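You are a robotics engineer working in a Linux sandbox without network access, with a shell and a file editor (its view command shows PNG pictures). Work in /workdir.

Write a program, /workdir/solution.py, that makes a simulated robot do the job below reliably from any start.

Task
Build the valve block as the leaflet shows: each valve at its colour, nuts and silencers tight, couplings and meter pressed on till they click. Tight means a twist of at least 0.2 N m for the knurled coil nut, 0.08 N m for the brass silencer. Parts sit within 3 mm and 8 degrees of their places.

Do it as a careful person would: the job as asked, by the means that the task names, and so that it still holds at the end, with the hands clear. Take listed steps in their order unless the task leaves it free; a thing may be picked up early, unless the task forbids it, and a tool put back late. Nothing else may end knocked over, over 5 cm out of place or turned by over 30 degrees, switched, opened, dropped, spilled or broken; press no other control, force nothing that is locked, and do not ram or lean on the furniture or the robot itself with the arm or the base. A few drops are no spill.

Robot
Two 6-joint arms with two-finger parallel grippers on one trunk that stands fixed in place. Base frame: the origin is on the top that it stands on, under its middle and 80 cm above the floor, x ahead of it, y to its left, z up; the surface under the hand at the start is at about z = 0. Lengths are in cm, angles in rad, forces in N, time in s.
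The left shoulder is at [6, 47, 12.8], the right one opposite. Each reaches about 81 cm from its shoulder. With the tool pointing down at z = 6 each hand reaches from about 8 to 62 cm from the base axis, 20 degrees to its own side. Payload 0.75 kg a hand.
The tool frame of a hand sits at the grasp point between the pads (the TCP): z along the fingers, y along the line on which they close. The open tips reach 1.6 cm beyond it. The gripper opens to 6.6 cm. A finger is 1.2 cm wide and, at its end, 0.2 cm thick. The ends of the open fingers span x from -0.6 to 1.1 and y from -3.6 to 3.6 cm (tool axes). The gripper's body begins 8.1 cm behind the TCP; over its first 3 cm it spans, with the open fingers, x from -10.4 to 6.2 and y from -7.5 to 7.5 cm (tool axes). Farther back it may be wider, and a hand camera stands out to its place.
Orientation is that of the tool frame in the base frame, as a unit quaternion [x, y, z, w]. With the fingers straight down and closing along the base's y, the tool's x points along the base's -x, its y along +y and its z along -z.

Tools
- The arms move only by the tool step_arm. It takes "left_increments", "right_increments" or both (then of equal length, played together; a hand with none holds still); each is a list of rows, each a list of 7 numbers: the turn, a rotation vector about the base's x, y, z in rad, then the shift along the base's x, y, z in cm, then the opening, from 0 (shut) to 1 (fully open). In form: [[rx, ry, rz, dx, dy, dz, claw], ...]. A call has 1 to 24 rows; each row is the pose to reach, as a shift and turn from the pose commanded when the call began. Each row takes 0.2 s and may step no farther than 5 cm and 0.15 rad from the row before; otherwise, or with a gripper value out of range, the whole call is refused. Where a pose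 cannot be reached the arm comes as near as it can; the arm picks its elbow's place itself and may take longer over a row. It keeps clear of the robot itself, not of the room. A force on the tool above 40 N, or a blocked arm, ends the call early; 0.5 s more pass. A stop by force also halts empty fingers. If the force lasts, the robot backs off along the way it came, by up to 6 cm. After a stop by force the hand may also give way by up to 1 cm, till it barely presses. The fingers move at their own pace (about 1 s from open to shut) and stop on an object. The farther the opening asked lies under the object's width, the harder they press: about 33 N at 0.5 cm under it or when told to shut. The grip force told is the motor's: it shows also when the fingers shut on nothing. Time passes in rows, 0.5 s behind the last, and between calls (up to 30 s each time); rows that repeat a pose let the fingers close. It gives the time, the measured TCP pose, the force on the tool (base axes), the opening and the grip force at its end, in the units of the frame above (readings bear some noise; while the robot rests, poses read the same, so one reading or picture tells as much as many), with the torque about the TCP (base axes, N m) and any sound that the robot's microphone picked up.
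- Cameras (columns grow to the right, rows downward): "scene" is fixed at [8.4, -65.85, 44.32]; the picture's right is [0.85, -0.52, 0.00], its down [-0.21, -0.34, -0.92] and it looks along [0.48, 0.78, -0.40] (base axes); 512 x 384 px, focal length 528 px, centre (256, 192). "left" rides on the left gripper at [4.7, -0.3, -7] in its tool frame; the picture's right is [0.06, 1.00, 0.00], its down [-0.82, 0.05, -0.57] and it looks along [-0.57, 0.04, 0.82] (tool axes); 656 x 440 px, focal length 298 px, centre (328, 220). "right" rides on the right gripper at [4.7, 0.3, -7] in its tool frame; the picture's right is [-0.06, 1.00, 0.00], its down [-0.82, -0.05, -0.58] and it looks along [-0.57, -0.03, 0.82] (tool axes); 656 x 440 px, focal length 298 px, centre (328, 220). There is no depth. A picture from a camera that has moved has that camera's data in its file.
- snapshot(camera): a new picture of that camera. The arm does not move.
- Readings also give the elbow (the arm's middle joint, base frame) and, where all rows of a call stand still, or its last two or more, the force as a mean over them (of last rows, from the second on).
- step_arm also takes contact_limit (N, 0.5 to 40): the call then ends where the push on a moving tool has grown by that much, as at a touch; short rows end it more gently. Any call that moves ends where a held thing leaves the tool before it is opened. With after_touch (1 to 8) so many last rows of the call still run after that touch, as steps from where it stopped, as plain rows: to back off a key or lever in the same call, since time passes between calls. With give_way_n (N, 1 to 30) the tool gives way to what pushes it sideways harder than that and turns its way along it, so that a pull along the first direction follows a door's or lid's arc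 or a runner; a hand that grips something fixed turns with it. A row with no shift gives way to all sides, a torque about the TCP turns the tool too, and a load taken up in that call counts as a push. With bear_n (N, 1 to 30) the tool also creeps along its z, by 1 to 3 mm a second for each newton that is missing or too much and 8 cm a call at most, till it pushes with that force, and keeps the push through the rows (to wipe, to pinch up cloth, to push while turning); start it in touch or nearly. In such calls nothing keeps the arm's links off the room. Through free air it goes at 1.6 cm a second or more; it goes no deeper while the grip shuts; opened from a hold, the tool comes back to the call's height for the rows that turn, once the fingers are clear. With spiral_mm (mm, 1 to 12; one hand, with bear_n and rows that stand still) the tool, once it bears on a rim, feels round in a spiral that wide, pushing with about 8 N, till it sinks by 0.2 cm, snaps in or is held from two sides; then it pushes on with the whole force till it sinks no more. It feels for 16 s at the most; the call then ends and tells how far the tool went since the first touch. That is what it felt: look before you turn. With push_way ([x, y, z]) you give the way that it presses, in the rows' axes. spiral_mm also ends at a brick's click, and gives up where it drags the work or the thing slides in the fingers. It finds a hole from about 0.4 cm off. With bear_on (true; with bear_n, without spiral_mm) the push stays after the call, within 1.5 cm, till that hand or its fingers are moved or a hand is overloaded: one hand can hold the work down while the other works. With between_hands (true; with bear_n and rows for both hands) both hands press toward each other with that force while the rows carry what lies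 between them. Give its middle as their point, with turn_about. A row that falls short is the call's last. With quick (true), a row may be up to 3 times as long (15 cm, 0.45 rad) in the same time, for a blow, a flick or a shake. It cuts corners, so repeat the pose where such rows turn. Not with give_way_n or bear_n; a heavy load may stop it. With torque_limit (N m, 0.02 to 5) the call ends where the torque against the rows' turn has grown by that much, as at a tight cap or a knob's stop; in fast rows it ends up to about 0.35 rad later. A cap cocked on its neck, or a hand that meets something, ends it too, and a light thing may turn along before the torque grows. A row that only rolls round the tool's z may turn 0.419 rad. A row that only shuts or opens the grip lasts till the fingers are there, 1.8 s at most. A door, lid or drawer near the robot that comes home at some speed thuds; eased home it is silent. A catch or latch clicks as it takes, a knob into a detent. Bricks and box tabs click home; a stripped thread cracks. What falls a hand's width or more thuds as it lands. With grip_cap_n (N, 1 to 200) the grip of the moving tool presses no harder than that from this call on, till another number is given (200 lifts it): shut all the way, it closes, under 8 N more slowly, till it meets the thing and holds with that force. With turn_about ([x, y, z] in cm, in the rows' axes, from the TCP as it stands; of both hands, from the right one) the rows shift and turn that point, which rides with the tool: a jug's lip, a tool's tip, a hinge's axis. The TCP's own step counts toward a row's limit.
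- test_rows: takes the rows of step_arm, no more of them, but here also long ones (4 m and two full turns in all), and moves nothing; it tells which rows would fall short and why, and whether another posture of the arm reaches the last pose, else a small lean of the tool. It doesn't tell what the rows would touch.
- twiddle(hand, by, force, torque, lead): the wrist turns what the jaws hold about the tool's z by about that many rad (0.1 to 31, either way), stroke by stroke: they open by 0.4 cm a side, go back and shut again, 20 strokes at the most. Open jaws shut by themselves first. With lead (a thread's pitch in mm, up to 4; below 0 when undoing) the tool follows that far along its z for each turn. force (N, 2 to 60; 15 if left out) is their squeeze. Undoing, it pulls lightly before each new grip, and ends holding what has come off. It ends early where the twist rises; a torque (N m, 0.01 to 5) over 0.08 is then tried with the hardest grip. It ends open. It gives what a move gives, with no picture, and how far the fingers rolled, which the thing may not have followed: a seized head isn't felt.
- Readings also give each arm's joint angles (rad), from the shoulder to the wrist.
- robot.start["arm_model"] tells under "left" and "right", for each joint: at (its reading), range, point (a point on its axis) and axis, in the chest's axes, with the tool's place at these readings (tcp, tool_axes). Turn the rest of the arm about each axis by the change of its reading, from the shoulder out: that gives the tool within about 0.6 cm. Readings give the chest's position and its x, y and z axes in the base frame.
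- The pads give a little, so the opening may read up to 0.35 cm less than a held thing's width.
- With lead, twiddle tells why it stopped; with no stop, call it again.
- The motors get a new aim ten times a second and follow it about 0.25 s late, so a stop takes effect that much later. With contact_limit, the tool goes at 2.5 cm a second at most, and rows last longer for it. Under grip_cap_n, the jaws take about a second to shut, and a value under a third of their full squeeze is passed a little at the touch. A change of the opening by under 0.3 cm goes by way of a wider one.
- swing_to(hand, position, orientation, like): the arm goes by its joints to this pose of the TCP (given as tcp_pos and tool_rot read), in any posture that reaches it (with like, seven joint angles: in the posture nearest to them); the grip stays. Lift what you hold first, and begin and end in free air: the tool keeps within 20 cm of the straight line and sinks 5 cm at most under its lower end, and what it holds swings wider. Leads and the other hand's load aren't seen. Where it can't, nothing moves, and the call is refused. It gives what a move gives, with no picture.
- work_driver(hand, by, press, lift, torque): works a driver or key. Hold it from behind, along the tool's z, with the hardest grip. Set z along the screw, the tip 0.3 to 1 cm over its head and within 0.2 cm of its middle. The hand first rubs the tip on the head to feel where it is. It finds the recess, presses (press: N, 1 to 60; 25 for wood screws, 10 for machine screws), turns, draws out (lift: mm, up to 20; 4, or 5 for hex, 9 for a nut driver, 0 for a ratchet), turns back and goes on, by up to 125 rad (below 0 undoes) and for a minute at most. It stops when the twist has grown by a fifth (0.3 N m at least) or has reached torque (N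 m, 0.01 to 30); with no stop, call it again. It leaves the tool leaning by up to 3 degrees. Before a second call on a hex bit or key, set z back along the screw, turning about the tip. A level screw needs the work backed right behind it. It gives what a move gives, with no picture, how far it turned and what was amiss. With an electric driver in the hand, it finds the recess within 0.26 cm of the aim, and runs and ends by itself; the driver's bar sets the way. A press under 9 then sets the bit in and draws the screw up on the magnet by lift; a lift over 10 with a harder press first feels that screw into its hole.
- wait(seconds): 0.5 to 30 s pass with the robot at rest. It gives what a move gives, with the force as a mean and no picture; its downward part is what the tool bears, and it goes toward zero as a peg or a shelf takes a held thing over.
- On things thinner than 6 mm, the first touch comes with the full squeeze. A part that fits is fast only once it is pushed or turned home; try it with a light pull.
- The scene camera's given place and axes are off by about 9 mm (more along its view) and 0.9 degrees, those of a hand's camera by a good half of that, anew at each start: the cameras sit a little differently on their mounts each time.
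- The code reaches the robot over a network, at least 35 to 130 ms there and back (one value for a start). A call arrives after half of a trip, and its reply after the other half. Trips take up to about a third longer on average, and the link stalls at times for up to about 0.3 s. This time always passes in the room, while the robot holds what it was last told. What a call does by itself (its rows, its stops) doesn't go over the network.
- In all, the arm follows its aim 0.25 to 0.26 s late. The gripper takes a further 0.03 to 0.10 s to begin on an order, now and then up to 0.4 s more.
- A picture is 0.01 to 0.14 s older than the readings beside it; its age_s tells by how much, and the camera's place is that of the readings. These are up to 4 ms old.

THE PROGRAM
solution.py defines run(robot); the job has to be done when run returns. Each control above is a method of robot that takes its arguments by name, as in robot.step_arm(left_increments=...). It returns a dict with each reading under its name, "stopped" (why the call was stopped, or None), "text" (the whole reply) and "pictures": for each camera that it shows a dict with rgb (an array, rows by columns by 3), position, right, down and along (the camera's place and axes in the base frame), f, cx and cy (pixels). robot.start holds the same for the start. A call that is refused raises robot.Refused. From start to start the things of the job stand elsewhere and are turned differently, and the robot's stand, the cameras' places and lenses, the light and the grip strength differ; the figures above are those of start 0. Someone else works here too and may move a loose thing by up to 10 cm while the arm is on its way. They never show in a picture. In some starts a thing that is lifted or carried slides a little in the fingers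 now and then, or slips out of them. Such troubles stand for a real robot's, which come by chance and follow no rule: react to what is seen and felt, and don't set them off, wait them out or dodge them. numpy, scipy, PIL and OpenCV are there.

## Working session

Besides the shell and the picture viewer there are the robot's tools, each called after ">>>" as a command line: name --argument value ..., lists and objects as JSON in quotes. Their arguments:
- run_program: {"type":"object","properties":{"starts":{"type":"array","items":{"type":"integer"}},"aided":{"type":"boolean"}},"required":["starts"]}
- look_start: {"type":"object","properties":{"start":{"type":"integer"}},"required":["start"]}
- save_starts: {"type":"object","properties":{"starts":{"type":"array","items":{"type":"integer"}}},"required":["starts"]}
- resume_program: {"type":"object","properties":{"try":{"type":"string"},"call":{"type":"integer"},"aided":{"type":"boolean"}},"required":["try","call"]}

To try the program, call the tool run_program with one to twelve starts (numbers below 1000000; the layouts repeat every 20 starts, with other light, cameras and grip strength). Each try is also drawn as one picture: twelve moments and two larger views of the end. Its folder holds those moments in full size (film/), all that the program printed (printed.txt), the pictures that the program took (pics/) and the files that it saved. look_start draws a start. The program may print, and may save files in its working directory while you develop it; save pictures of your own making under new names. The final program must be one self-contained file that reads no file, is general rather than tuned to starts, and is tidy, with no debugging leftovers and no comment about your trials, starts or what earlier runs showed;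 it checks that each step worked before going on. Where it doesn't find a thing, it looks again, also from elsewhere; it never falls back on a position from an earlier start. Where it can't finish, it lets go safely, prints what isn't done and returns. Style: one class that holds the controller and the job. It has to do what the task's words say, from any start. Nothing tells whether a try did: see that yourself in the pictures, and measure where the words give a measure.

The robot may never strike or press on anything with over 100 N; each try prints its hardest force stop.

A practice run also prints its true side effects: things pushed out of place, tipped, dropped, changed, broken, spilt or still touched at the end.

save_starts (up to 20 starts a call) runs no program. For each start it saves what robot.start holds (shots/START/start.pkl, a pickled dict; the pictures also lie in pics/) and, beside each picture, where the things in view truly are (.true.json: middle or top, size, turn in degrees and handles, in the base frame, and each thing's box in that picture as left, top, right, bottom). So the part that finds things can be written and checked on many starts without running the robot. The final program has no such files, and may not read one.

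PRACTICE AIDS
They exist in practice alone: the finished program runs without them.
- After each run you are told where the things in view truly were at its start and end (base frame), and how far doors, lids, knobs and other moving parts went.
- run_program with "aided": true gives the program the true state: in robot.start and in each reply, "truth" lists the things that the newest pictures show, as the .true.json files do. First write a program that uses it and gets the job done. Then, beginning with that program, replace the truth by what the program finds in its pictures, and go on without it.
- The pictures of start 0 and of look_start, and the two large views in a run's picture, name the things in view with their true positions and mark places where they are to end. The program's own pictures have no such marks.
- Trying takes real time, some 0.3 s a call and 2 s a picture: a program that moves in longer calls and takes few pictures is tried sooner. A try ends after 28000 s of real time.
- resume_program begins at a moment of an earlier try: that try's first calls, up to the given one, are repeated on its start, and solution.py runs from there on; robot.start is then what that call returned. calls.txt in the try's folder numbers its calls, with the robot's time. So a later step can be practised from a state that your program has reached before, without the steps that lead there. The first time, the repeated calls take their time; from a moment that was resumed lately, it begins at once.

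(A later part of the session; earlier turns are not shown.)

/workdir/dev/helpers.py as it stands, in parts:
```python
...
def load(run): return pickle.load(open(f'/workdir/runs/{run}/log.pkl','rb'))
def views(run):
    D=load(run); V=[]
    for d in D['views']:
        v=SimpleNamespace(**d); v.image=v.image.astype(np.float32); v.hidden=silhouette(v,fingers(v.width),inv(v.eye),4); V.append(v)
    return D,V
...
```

```bash
cd /workdir; cat tr.sh hl.sh; ./tr.sh 020_start507 248 318 | cut -c1-250
```

```text
#!/bin/bash
# tr.sh run from to [pattern to drop]
awk -v a=$2 -v b=$3 '$1>=a && $1<=b' /workdir/runs/$1/trace.txt | grep -v -E "sight_part|CHECKPOINT|stock |> choose|> plan_grip|> watch|= watch|> plan_rest|> bring|= bring|> pick|= choose|> look_again|> close_in|> align|> release${4:+|$4}" | sed -E 's/ +/ /g; s/; the commanded.*//; s/stopped in row/row/; s/\((left|right) hand\)//' | cut -c1-190
#!/bin/bash
# hl.sh run from to: the main lines only
awk -v a=$2 -v b=$3 '$1>=a && $1<=b' /workdir/runs/$1/trace.txt | grep -E "> fill|= plan_grip|= close_in|PRINT|= inspect|= start_on|= feel|= plan_rest|= press|= screw|> search|> refind${4:+|$4}" | sed -E 's/ +/ /g; s/kind=//; s/ opening=[0-9.]*//; s/hand=//; s/ width=/ w/; s/ \[[0-9.]*s\]//' | uniq -f2 | cut -c1-150
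 248 352.6 held <0.11 0.00 2.39 y1 t0.0> part at <0.05 -6.00 1.55 y0 t0.1> drift [ 0.04 -0.05 0. ] TRUE [35.1, -10.9, 7.4] y-89.0 t0 foot 1.60
 249 354.0 step r 2 {'contact_limit': 20} <0.14 -5.99 3.12 y1 t0.4> F [1.4, 2.7, 3.7] Mz 0.01 w 3.09 q6 0.92/0.93 
 250 354.0 held <0.11 0.01 2.39 y0 t0.0> part at <0.04 -5.99 0.69 y0 t0.4> drift [ 0. -0.02 -0.03] TRUE [35.1, -10.9, 6.6] y-89.0 t1 foot 0.80
 250 354.0 = slide_home True 
 250 354.0 > is_stuck right red valve@(0, -6.0, 0.6) True 0
 250 354.0 = is_stuck False 
 251 355.8 step r 3 <0.05 -6.08 2.87 y1 t0.1> F [-1.3, -2.3, 1.5] Mz 0.03 w 4.59 q6 0.92/0.93 
 252 358.0 step r 8 <-0.03 -6.20 7.88 y1 t0.7> F [2.3, 1.5, -4.9] Mz 0.02 w 4.59 q6 0.93/0.93 
 252 358.0 > inspect right red valve@(0, -6.0, 0.6)
 253 358.0 note inspect 0.88 <-0.00 -6.00 0.59 y0 t0.1>
 253 358.0 = inspect <-0.00 -6.00 0.59 y0 t0.1> 
 253 358.0 = fill True [4.1s]
 253 358.0 PRINT red valve fitted
 253 358.0 > fill yellow valve@(0, 0.0, 0.6)
 253 358.0 = plan_grip {cost=3.72 hand=left grip=<0.30 0.00 2.45 y0 t0.0> direct=False width=3.20 opening=5.20 room=6.51} 
 253 358.0 > park right
 254 361.6 step r 12 <-12.47 -32.59 21.27 y1 t1.1> F [4.3, 3.0, 2.1] Mz -0.02 w 4.59 q6 0.56/0.55 
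 255 364.2 step l 10 <2.70 33.71 4.81 y-8 t19.5> F [2.1, -0.2, 3.8] Mz -0.14 w 5.19 q6 0.02/0.02 
 256 364.2 = plan_grip {cost=3.49 hand=left grip=<0.30 0.00 2.48 y0 t0.0> direct=False width=3.20 opening=5.20 room=4.42} 
 257 366.7 step l 7 <3.47 31.64 1.72 y-7 t0.0> F [-7.5, 5.2, -0.5] Mz -0.01 w 5.19 q6 0.44/0.45 
 258 368.1 step l 4 <3.78 31.42 -0.46 y-7 t0.5> F [2.3, -0.6, 3.4] Mz 0.04 w 5.19 q6 0.44/0.46 
 259 369.1 step l 2 <3.68 31.39 -0.53 y-7 t0.2> F [1.3, 0.7, 2.1] Mz 0.01 w 5.19 q6 0.45/0.46 
 260 369.1 note close 0.31 <3.98 31.49 -3.09 y-9 t8.0>
 260 369.1 ! close_in Setback("it isn't between the fingers")
 260 369.1 ! pick Setback("it isn't between the fingers")
 260 369.1 ! bring Setback("it isn't between the fingers")
 260 369.1 PRINT yellow valve: it isn't between the fingers
 260 369.1 > let_go yellow valve@(0, 0.0, 0.6) False
 261 370.8 step l 3 <3.62 31.46 -0.61 y-7 t0.1> F [-0.6, 1.5, 1.4] Mz -0.02 w 6.59 q6 0.45/0.46 
 262 373.0 step l 8 <3.54 31.36 4.92 y-7 t0.2> F [0.8, 0.4, -5.9] Mz 0.0 w 6.59 q6 0.45/0.46 
 262 373.0 = plan_grip {cost=4.66 hand=left grip=<0.30 0.00 2.48 y0 t0.0> direct=False width=3.20 opening=5.20 room=4.42} 
 263 374.4 step l 1 <3.61 31.47 4.95 y-7 t0.2> F [5.0, -3.6, -2.7] Mz -0.01 w 5.19 q6 0.44/0.45 
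 264 374.4 = plan_grip {cost=4.65 hand=left grip=<0.30 0.00 2.48 y0 t0.0> direct=False width=3.20 opening=5.20 room=4.34} 
 265 376.1 step l 3 <3.82 31.27 2.12 y-7 t0.0> F [0.8, -0.4, 4.0] Mz 0.04 w 5.19 q6 0.44/0.44 
 266 377.5 step l 4 <3.56 31.44 -0.62 y-7 t0.1> F [-1.2, 0.0, 12.1] Mz -0.05 w 5.15 q6 0.44/0.45 
 267 377.5 note close 0.30 <3.61 31.13 -3.02 y-4 t11.9>
 267 377.5 ! close_in Setback("it isn't between the fingers")
 267 377.5 ! pick Setback("it isn't between the fingers")
 267 377.5 ! bring Setback("it isn't between the fingers")
 267 377.5 PRINT yellow valve: it isn't between the fingers
 267 377.5 > let_go yellow valve@(0, 0.0, 0.6) False
 268 379.3 step l 3 <3.74 31.83 -0.63 y-8 t0.3> F [0.0, 2.7, 14.3] Mz -0.23 w 6.45 q6 0.42/0.45 
 269 381.5 step l 8 <3.26 31.54 4.34 y-8 t0.4> F [-0.9, -0.2, -6.5] Mz -0.01 w 6.55 q6 0.43/0.45 
 269 381.5 = plan_grip {cost=5.14 hand=left grip=<-0.30 0.00 2.48 y180 t0.0> direct=False width=3.20 opening=5.20 room=4.34} 
 270 387.2 step l 24 <3.18 31.40 10.89 y-139 t2.3> F [-6.9, 5.3, -3.9] Mz 0.03 w 5.15 q6 -1.87/-1.86 
 271 390.0 step l 11 <3.19 31.34 4.96 y174 t2.9> F [1.3, -0.2, 4.2] Mz 0.06 w 5.15 q6 -2.68/-2.69 
 273 395.6 step l 24 <1.15 31.02 13.97 y-59 t6.2> F [7.8, -5.8, 2.3] Mz 0.02 w 6.55 q6 -0.39/-0.36 
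 274 398.1 step l 10 <-0.00 31.24 15.86 y-1 t11.9> F [8.0, -5.3, 2.7] Mz 0.02 w 6.55 q6 0.68/0.69 
 275 398.1 = plan_grip {cost=4.52 hand=left grip=<-0.06 0.00 2.49 y0 t20.0> direct=False width=3.20 opening=5.20 room=7.34} 
 276 401.1 step l 9 <0.87 33.71 4.70 y-3 t30.3> F [0.6, -0.5, 4.4] Mz -0.08 w 5.15 q6 0.16/0.17 
 277 401.1 = plan_grip {cost=5.14 hand=left grip=<-0.30 0.00 2.48 y180 t0.0> direct=False width=3.20 opening=5.20 room=4.31} 
 278 407.0 step l 24 <2.39 31.79 10.10 y-144 t4.0> F [-6.2, 4.6, -3.8] Mz 0.02 w 5.15 q6 -1.99/-1.98 
 279 409.6 step l 10 <2.88 31.52 4.78 y173 t3.5> F [2.2, -0.3, 3.7] Mz 0.0 w 5.15 q6 -2.67/-2.68 
 280 409.6 = plan_grip {cost=6.18 hand=left grip=<0.57 -0.00 2.32 y180 t50.0> direct=False width=3.20 opening=5.20 room=4.27} 
 281 416.8 step l 24 <7.47 30.45 10.14 y-62 t24.6> F [-8.1, 3.9, -1.6] Mz -0.04 w 5.15 q6 -0.65/-0.65 
 282 419.8 step l 12 <8.96 31.10 2.71 y-8 t40.8> F [-1.9, 1.3, 3.0] Mz 0.01 w 5.15 q6 0.25/0.25 
 283 421.0 step l 3 <7.02 31.28 1.45 y-9 t41.9> F [15.4, -6.6, -2.3] Mz -0.04 w 5.15 q6 0.24/0.23 
 284 422.4 step l 4 <5.17 30.92 -0.21 y-9 t41.8> F [13.3, -6.7, -2.7] Mz -0.09 w 5.15 q6 0.22/0.21 
 285 422.4 note close 0.48 <2.71 31.94 -0.75 y168 t90.5>
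 286 423.6 step l 2 <5.00 31.42 -0.26 y-10 t41.8> F [12.9, -5.4, -2.4] Mz -0.03 w 5.15 q6 0.20/0.19 
 287 424.6 step l 2 <4.99 31.73 -0.25 y-10 t41.8> F [13.8, -6.6, -3.0] Mz -0.01 w 5.15 q6 0.19/0.18 
 288 424.6 note close 0.64 <2.43 31.78 -0.88 y158 t79.8>
 289 425.9 step l 2 <4.80 31.80 -0.11 y-8 t41.8> F [12.8, -5.8, -2.0] Mz -0.12 w 5.15 q6 0.22/0.22 
 290 425.9 note close 0.49 <2.31 31.56 -1.15 y160 t74.1>
 291 427.5 step l 1 <4.77 31.81 -0.00 y-8 t41.7> F [8.5, -3.3, -0.8] Mz -0.02 w 3.23 q6 0.22/0.22 
 291 427.5 = close_in {kind=yellow valve pose=<1.43 0.00 2.23 y180 t50.0> width=3.23} 
 292 429.3 step l 6 <4.74 31.86 4.34 y-8 t41.7> F [0.5, -0.4, -6.0] Mz 0.03 w 3.14 q6 0.26/0.25 
 292 429.3 = pick (left, False) [3.3s]
 292 429.3 > put_down left yellow valve@(0, 0.0, 0.6)
 292 429.3 = plan_rest <-18.93 4.93 -3.97 y0 t15.0> 
 293 435.0 step l 24 <-10.36 10.77 12.42 y-131 t36.2> F [-6.8, 9.0, -1.6] Mz -0.11 w 3.14 q6 -1.27/-1.29 
 294 437.8 step l 11 <-20.28 4.92 7.02 y179 t35.6> F [1.5, -1.9, 3.0] Mz -0.09 w 3.14 q6 -2.01/-2.03 
 295 437.8 held <1.43 0.06 3.08 y-179 t50.0> part at <-20.86 4.90 3.64 y-2 t14.4> drift [ 0.05 -0.09 -0.04] TRUE [13.7, 0.3, 9.9] y86.0 t78 foot 3.10
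 296 439.9 step l 6 <-18.60 5.47 -0.53 y-179 t35.1> F [1.2, -1.8, 2.9] Mz -0.1 w 3.14 q6 -2.12/-2.13 
 297 440.9 step l 2 <-18.53 5.41 -0.45 y-179 t35.5> F [-1.8, 0.1, -3.4] Mz 0.05 w 3.14 q6 -2.12/-2.13 
 298 441.9 step l 2 <-18.51 5.24 -0.11 y-179 t35.6> F [-0.5, -0.3, -6.7] Mz 0.07 w 3.14 q6 -2.12/-2.12 
 299 442.9 step l 2 <-18.28 4.92 -0.31 y-179 t35.0> F [-4.9, 11.3, 0.8] Mz -0.08 w 3.14 q6 -2.12/-2.14 
 300 443.9 step l 2 <-18.23 4.81 -0.38 y-179 t34.8> F [-2.3, 7.1, 1.2] Mz -0.13 w 3.14 q6 -2.12/-2.15 
 301 445.3 step l 3 <-18.19 4.74 -0.42 y-179 t34.5> F [0.3, 2.0, 1.9] Mz -0.1 w 4.63 q6 -2.13/-2.15 
 302 447.5 step l 8 <-18.04 4.49 4.83 y-179 t34.5> F [-0.1, -0.1, -5.9] Mz 0.09 w 4.63 q6 -2.06/-2.07 
 302 447.5 = plan_grip {cost=0.15 hand=right grip=<0.30 0.00 2.45 y0 t0.0> direct=True width=3.20 opening=5.20 room=4.63} 
 302 447.5 > park left
 303 453.1 step l 24 <-10.21 32.96 21.89 y-48 t9.9> F [5.0, -4.4, 3.9] Mz -0.01 w 4.63 q6 -0.16/-0.14 
 304 455.3 step l 8 <-13.43 42.92 20.92 y-0 t5.1> F [3.9, -3.0, 4.7] Mz -0.03 w 4.63 q6 0.51/0.51 
 305 459.1 step r 16 <-18.40 4.31 3.06 y0 t1.7> F [-0.3, 0.2, 3.0] Mz -0.04 w 5.19 q6 1.40/1.39 
 306 459.1 = plan_grip {cost=5.94 hand=left grip=<-0.84 0.00 2.07 y0 t110.0> direct=False width=3.20 opening=5.20 room=1.18} 
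 306 459.1 > park right
 307 463.7 step r 16 <-12.43 -32.55 20.75 y1 t1.7> F [3.0, 3.2, 3.5] Mz -0.04 w 5.19 q6 0.54/0.54 
 308 467.3 step l 15 <-16.17 5.68 3.17 y-1 t17.1> F [0.7, -1.9, 4.1] Mz -0.02 w 5.24 q6 1.11/1.10 
 309 467.3 = plan_grip {cost=5.88 hand=right grip=<-0.96 0.00 1.86 y180 t50.0> direct=False width=3.20 opening=5.20 room=10.71} 
 309 467.3 > park left
 310 471.8 step l 15 <-13.35 43.06 21.39 y-0 t1.5> F [4.0, -3.7, 4.6] Mz 0.02 w 5.24 q6 0.49/0.51 
 311 475.8 step r 18 <-22.37 4.72 8.58 y-3 t40.6> F [-0.6, 0.0, 3.1] Mz -0.17 w 5.19 q6 1.95/1.95 
 311 475.8 ! pick Setback('the arm was stopped on its way')
 311 475.8 ! bring Setback('the arm was stopped on its way')
 311 475.8 PRINT yellow valve: the arm was stopped on its way
 311 475.8 > let_go yellow valve@(0, 0.0, 0.6) False
 312 477.2 step r 3 <-22.37 4.71 8.54 y-3 t40.6> F [1.0, -2.6, 1.3] Mz 0.07 w 6.59 q6 1.95/1.95 
 313 479.4 step r 8 <-22.33 4.57 12.97 y-2 t40.8> F [-0.6, 2.6, -4.3] Mz 0.16 w 6.59 q6 1.85/1.85 
 313 479.4 = plan_grip {cost=5.83 hand=left grip=<-0.96 0.00 1.86 y180 t50.0> direct=False width=3.20 opening=5.20 room=10.71} 
 313 479.4 > park right
 314 482.9 step r 14 <-12.62 -32.81 21.30 y1 t1.3> F [3.0, 3.5, 2.9] Mz -0.02 w 6.59 q6 0.56/0.55 
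 315 486.7 step l 18 <-22.99 5.53 9.86 y-5 t41.0> F [1.3, 7.6, 1.0] Mz 0.22 w 5.24 q6 1.75/1.75 
 315 486.7 ! pick Setback('the arm was stopped on its way')
 315 486.7 ! bring Setback('the arm was stopped on its way')
 315 486.7 PRINT yellow valve: the arm was stopped on its way
 315 486.7 > let_go yellow valve@(0, 0.0, 0.6) False
 315 486.7 = plan_grip {cost=5.83 hand=left grip=<-0.96 0.00 1.86 y180 t50.0> direct=False width=3.20 opening=5.20 room=10.71} 
 316 487.6 step l 3 <-23.00 5.47 9.83 y-5 t41.0> F [0.6, 6.1, 0.6] Mz 0.21 w 5.24 q6 1.75/1.75 
 316 487.6 ! pick Setback('the arm was stopped on its way')
 316 487.6 ! bring Setback('the arm was stopped on its way')
 316 487.6 PRINT yellow valve: the arm was stopped on its way
 316 487.6 > let_go yellow valve@(0, 0.0, 0.6) False
 316 487.6 = plan_grip {cost=5.83 hand=left grip=<-0.96 0.00 1.86 y180 t50.0> direct=False width=3.20 opening=5.20 room=10.71} 
 317 488.4 step l 3 <-23.00 5.45 9.82 y-5 t41.0> F [1.2, 6.8, 0.9] Mz 0.23 w 5.24 q6 1.75/1.75 
 317 488.4 ! pick Setback('the arm was stopped on its way')
 317 488.4 ! bring Setback('the arm was stopped on its way')
 317 488.4 PRINT yellow valve: the arm was stopped on its way
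 317 488.4 > let_go yellow valve@(0, 0.0, 0.6) False
 317 488.4 = plan_grip {cost=5.83 hand=left grip=<-0.96 0.00 1.86 y180 t50.0> direct=False width=3.20 opening=5.20 room=10.71} 
 318 489.3 step l 3 <-23.01 5.44 9.82 y-5 t41.0> F [0.6, 6.2, 0.8] Mz 0.17 w 5.24 q6 1.75/1.75 
 318 489.3 ! pick Setback('the arm was stopped on its way')
 318 489.3 ! bring Setback('the arm was stopped on its way')
 318 489.3 PRINT yellow valve: the arm was stopped on its way
 318 489.3 > let_go yellow valve@(0, 0.0, 0.6) False
 318 489.3 = plan_grip {cost=5.83 hand=left grip=<-0.96 0.00 1.86 y180 t50.0> direct=False width=3.20 opening=5.20 room=10.71} 
```

```bash
cd /workdir; awk '$1>=253 && $1<=316' runs/020_start507/trace.txt | grep -E "= sight_part|= choose" | cut -c1-200; grep "stock yellow" runs/020_start507/trace.txt | head -3; grep -E "^ ?(311|315|316) " runs/020_start507/calls.txt; ls runs/020_start507/pics | head -50 | tr '\n' ' '; cat tools/pv.py; cat dev/h.py; python - <<'E'
import pickle
d=pickle.load(open('/workdir/runs/020_start507/views.pkl','rb'))
for v in d['views']:
    if 253<v['n']<316:
        print(v['n'],v['hand'],v['tag'],[ (t['centre'],t['yaw'],t['tilt'],t['foot_top_z']) for t in v['truth'] or [] if 'yellow' in t['name']])
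E
```

```text
 253  358.0     = choose {kind=yellow valve place=<38.57 25.49 2.06 y-9 t19.5> level=-3.10 stands=False merit=0.92} 
 256  364.2      = sight_part {pose=<3.37 31.08 -2.56 y-7 t18.9> score=0.96 count=147.10 level=-3.10 inverted=0 merit=0.96} 
 262  373.0     = choose {kind=yellow valve place=<38.50 26.15 1.44 y-7 t0.1> level=-3.10 stands=True merit=0.96} 
 264  374.4      = sight_part {pose=<3.39 31.03 -2.49 y-7 t18.7> score=0.92 count=154.30 level=-3.10 inverted=0 merit=0.92} 
 269  381.5     = choose {kind=yellow valve place=<38.53 26.10 1.44 y-8 t0.1> level=-3.10 stands=True merit=0.92} 
 275  398.1      = sight_part {pose=<3.47 30.99 -2.49 y-7 t19.0> score=0.94 count=92.30 level=-3.10 inverted=0 merit=0.94} 
 277  401.1      = sight_part {pose=<3.34 30.97 -2.51 y-7 t18.8> score=0.89 count=152.30 level=-3.10 inverted=0 merit=0.89} 
 280  409.6      = sight_part {pose=<2.88 31.21 -0.75 y165 t91.0> score=0.63 count=124.00 level=-3.10 inverted=0 merit=0.39} [1.3s]
 302  447.5     = choose {kind=yellow valve place=<15.94 -0.17 0.08 y-1 t0.1> level=-4.50 stands=True merit=1} 
 306  459.1      = sight_part {pose=<-20.13 5.29 -2.45 y-2 t88.6> score=0.83 count=131.90 level=-4.50 inverted=0 merit=0.83} 
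 309  467.3      = sight_part {pose=<-17.47 5.10 -2.44 y174 t89.3> score=0.84 count=117.50 level=-4.50 inverted=0 merit=0.84} 
 313  479.4     = choose {kind=yellow valve place=<17.41 -0.01 2.14 y174 t89.2> level=-4.50 stands=False merit=0.84} 
 315  486.7     = choose {kind=yellow valve place=<17.41 -0.01 2.14 y174 t89.2> level=-4.50 stands=False merit=0.84} 
 316  487.6     = choose {kind=yellow valve place=<17.41 -0.01 2.14 y174 t89.2> level=-4.50 stands=False merit=0.84} 
  47   58.1     stock yellow valve <3.33 30.92 -2.48 y-9 t19.5> 0.92 -3.1
311 475.8 s step_arm
315 486.7 s step_arm
316 487.6 s step_arm
000_left.json 000_left.png 000_right.json 000_right.png 000_scene.json 000_scene.png 004_left.json 004_left.png 006_left.json 006_left.png 008_left.json 008_left.png 011_left.json 011_left.png 013_left.json 013_left.png 015_left.json 015_left.png 019_right.json 019_right.png 021_right.json 021_right.png 023_right.json 023_right.png 026_right.json 026_right.png 028_right.json 028_right.png 030_right.json 030_right.png 033_right.json 033_right.png 035_right.json 035_right.png 037_right.json 037_right.png 040_right.json 040_right.png 042_right.json 042_right.png 046_left.json 046_left.png 049_left.json 049_left.png 051_left.json 051_left.png 054_left.json 054_left.png 056_left.json 056_left.png "pv.py run calls cols scale [crop]: montage of a try's pictures"
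import sys; sys.path.insert(0,'/workdir/dev')
from h import *
G=run_views(sys.argv[1]); idx=eval(sys.argv[2]); cols=int(sys.argv[3]); sc=float(sys.argv[4])
crop=tuple(map(int,sys.argv[5].split(','))) if len(sys.argv)>5 else None
ims=[]
for i in idx:
    if i not in G.meta: continue
    im=(255*(G(i).rgb/255.)**.75).astype(np.uint8)
    if crop: im=im[crop[1]:crop[3],crop[0]:crop[2]].copy()
    im=cv2.resize(im,None,fx=sc,fy=sc,interpolation=cv2.INTER_CUBIC if sc>1 else cv2.INTER_AREA)
    cv2.putText(im,f"{i} {G.meta[i]['tag'].split('/')[-1]}",(3,14),0,0.45,(0,255,255),1); ims.append(im)
mont(ims,'/tmp/a.png',cols)
"dev helpers: loads the source pieces into one namespace"
import glob,pickle,sys,os,time
_src=os.environ.get('SRC') or '/workdir/dev/all.py'
if not os.environ.get('SRC'):
    _t=''.join(open(f).read() for f in sorted(glob.glob('/workdir/src/*.py')))
    if not os.path.exists(_src) or open(_src).read()!=_t: open(_src,'w').write(_t)
exec(compile(open(_src).read(),_src,'exec'))
exec(open('/workdir/dev/helpers.py').read())
256 left pick/look_again [([38.5, 26.4, 3.2], -97.0, 19, [1.4, 5.0])]
260 left pick/close_in [([38.5, 26.4, 3.2], -97.0, 19, [1.4, 5.0])]
264 left pick/look_again [([38.5, 26.4, 3.2], -97.0, 19, [1.4, 5.0])]
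267 left pick/close_in [([38.5, 26.4, 3.2], -97.0, 19, [1.4, 5.0])]
272 left pick/look_again [([38.5, 26.4, 3.2], -97.0, 19, [1.4, 5.0])]
275 left pick/look_again [([38.5, 26.4, 3.2], -97.0, 19, [1.4, 5.0])]
277 left pick/look_again [([38.5, 26.4, 3.2], -97.0, 19, [1.4, 5.0])]
280 left pick/look_again [([38.5, 26.4, 3.2], -97.0, 19, [1.4, 5.0])]
285 left pick/close_in [([38.5, 26.4, 3.2], -97.0, 19, [1.4, 5.0])]
288 left pick/close_in [([38.5, 26.4, 3.2], -97.0, 19, [1.4, 5.0])]
290 left pick/close_in [([38.5, 26.4, 3.2], -97.0, 19, [1.4, 5.0])]
295 left put_down/watch [([13.7, 0.3, 9.9], 86.0, 78, [7.6, 12.3])]
306 right pick/look_again [([16.2, 0.3, 2.1], 88.0, 90, [0.0, 4.1])]
309 left pick/look_again [([16.2, 0.3, 2.1], 88.0, 90, [0.0, 4.1])]
```

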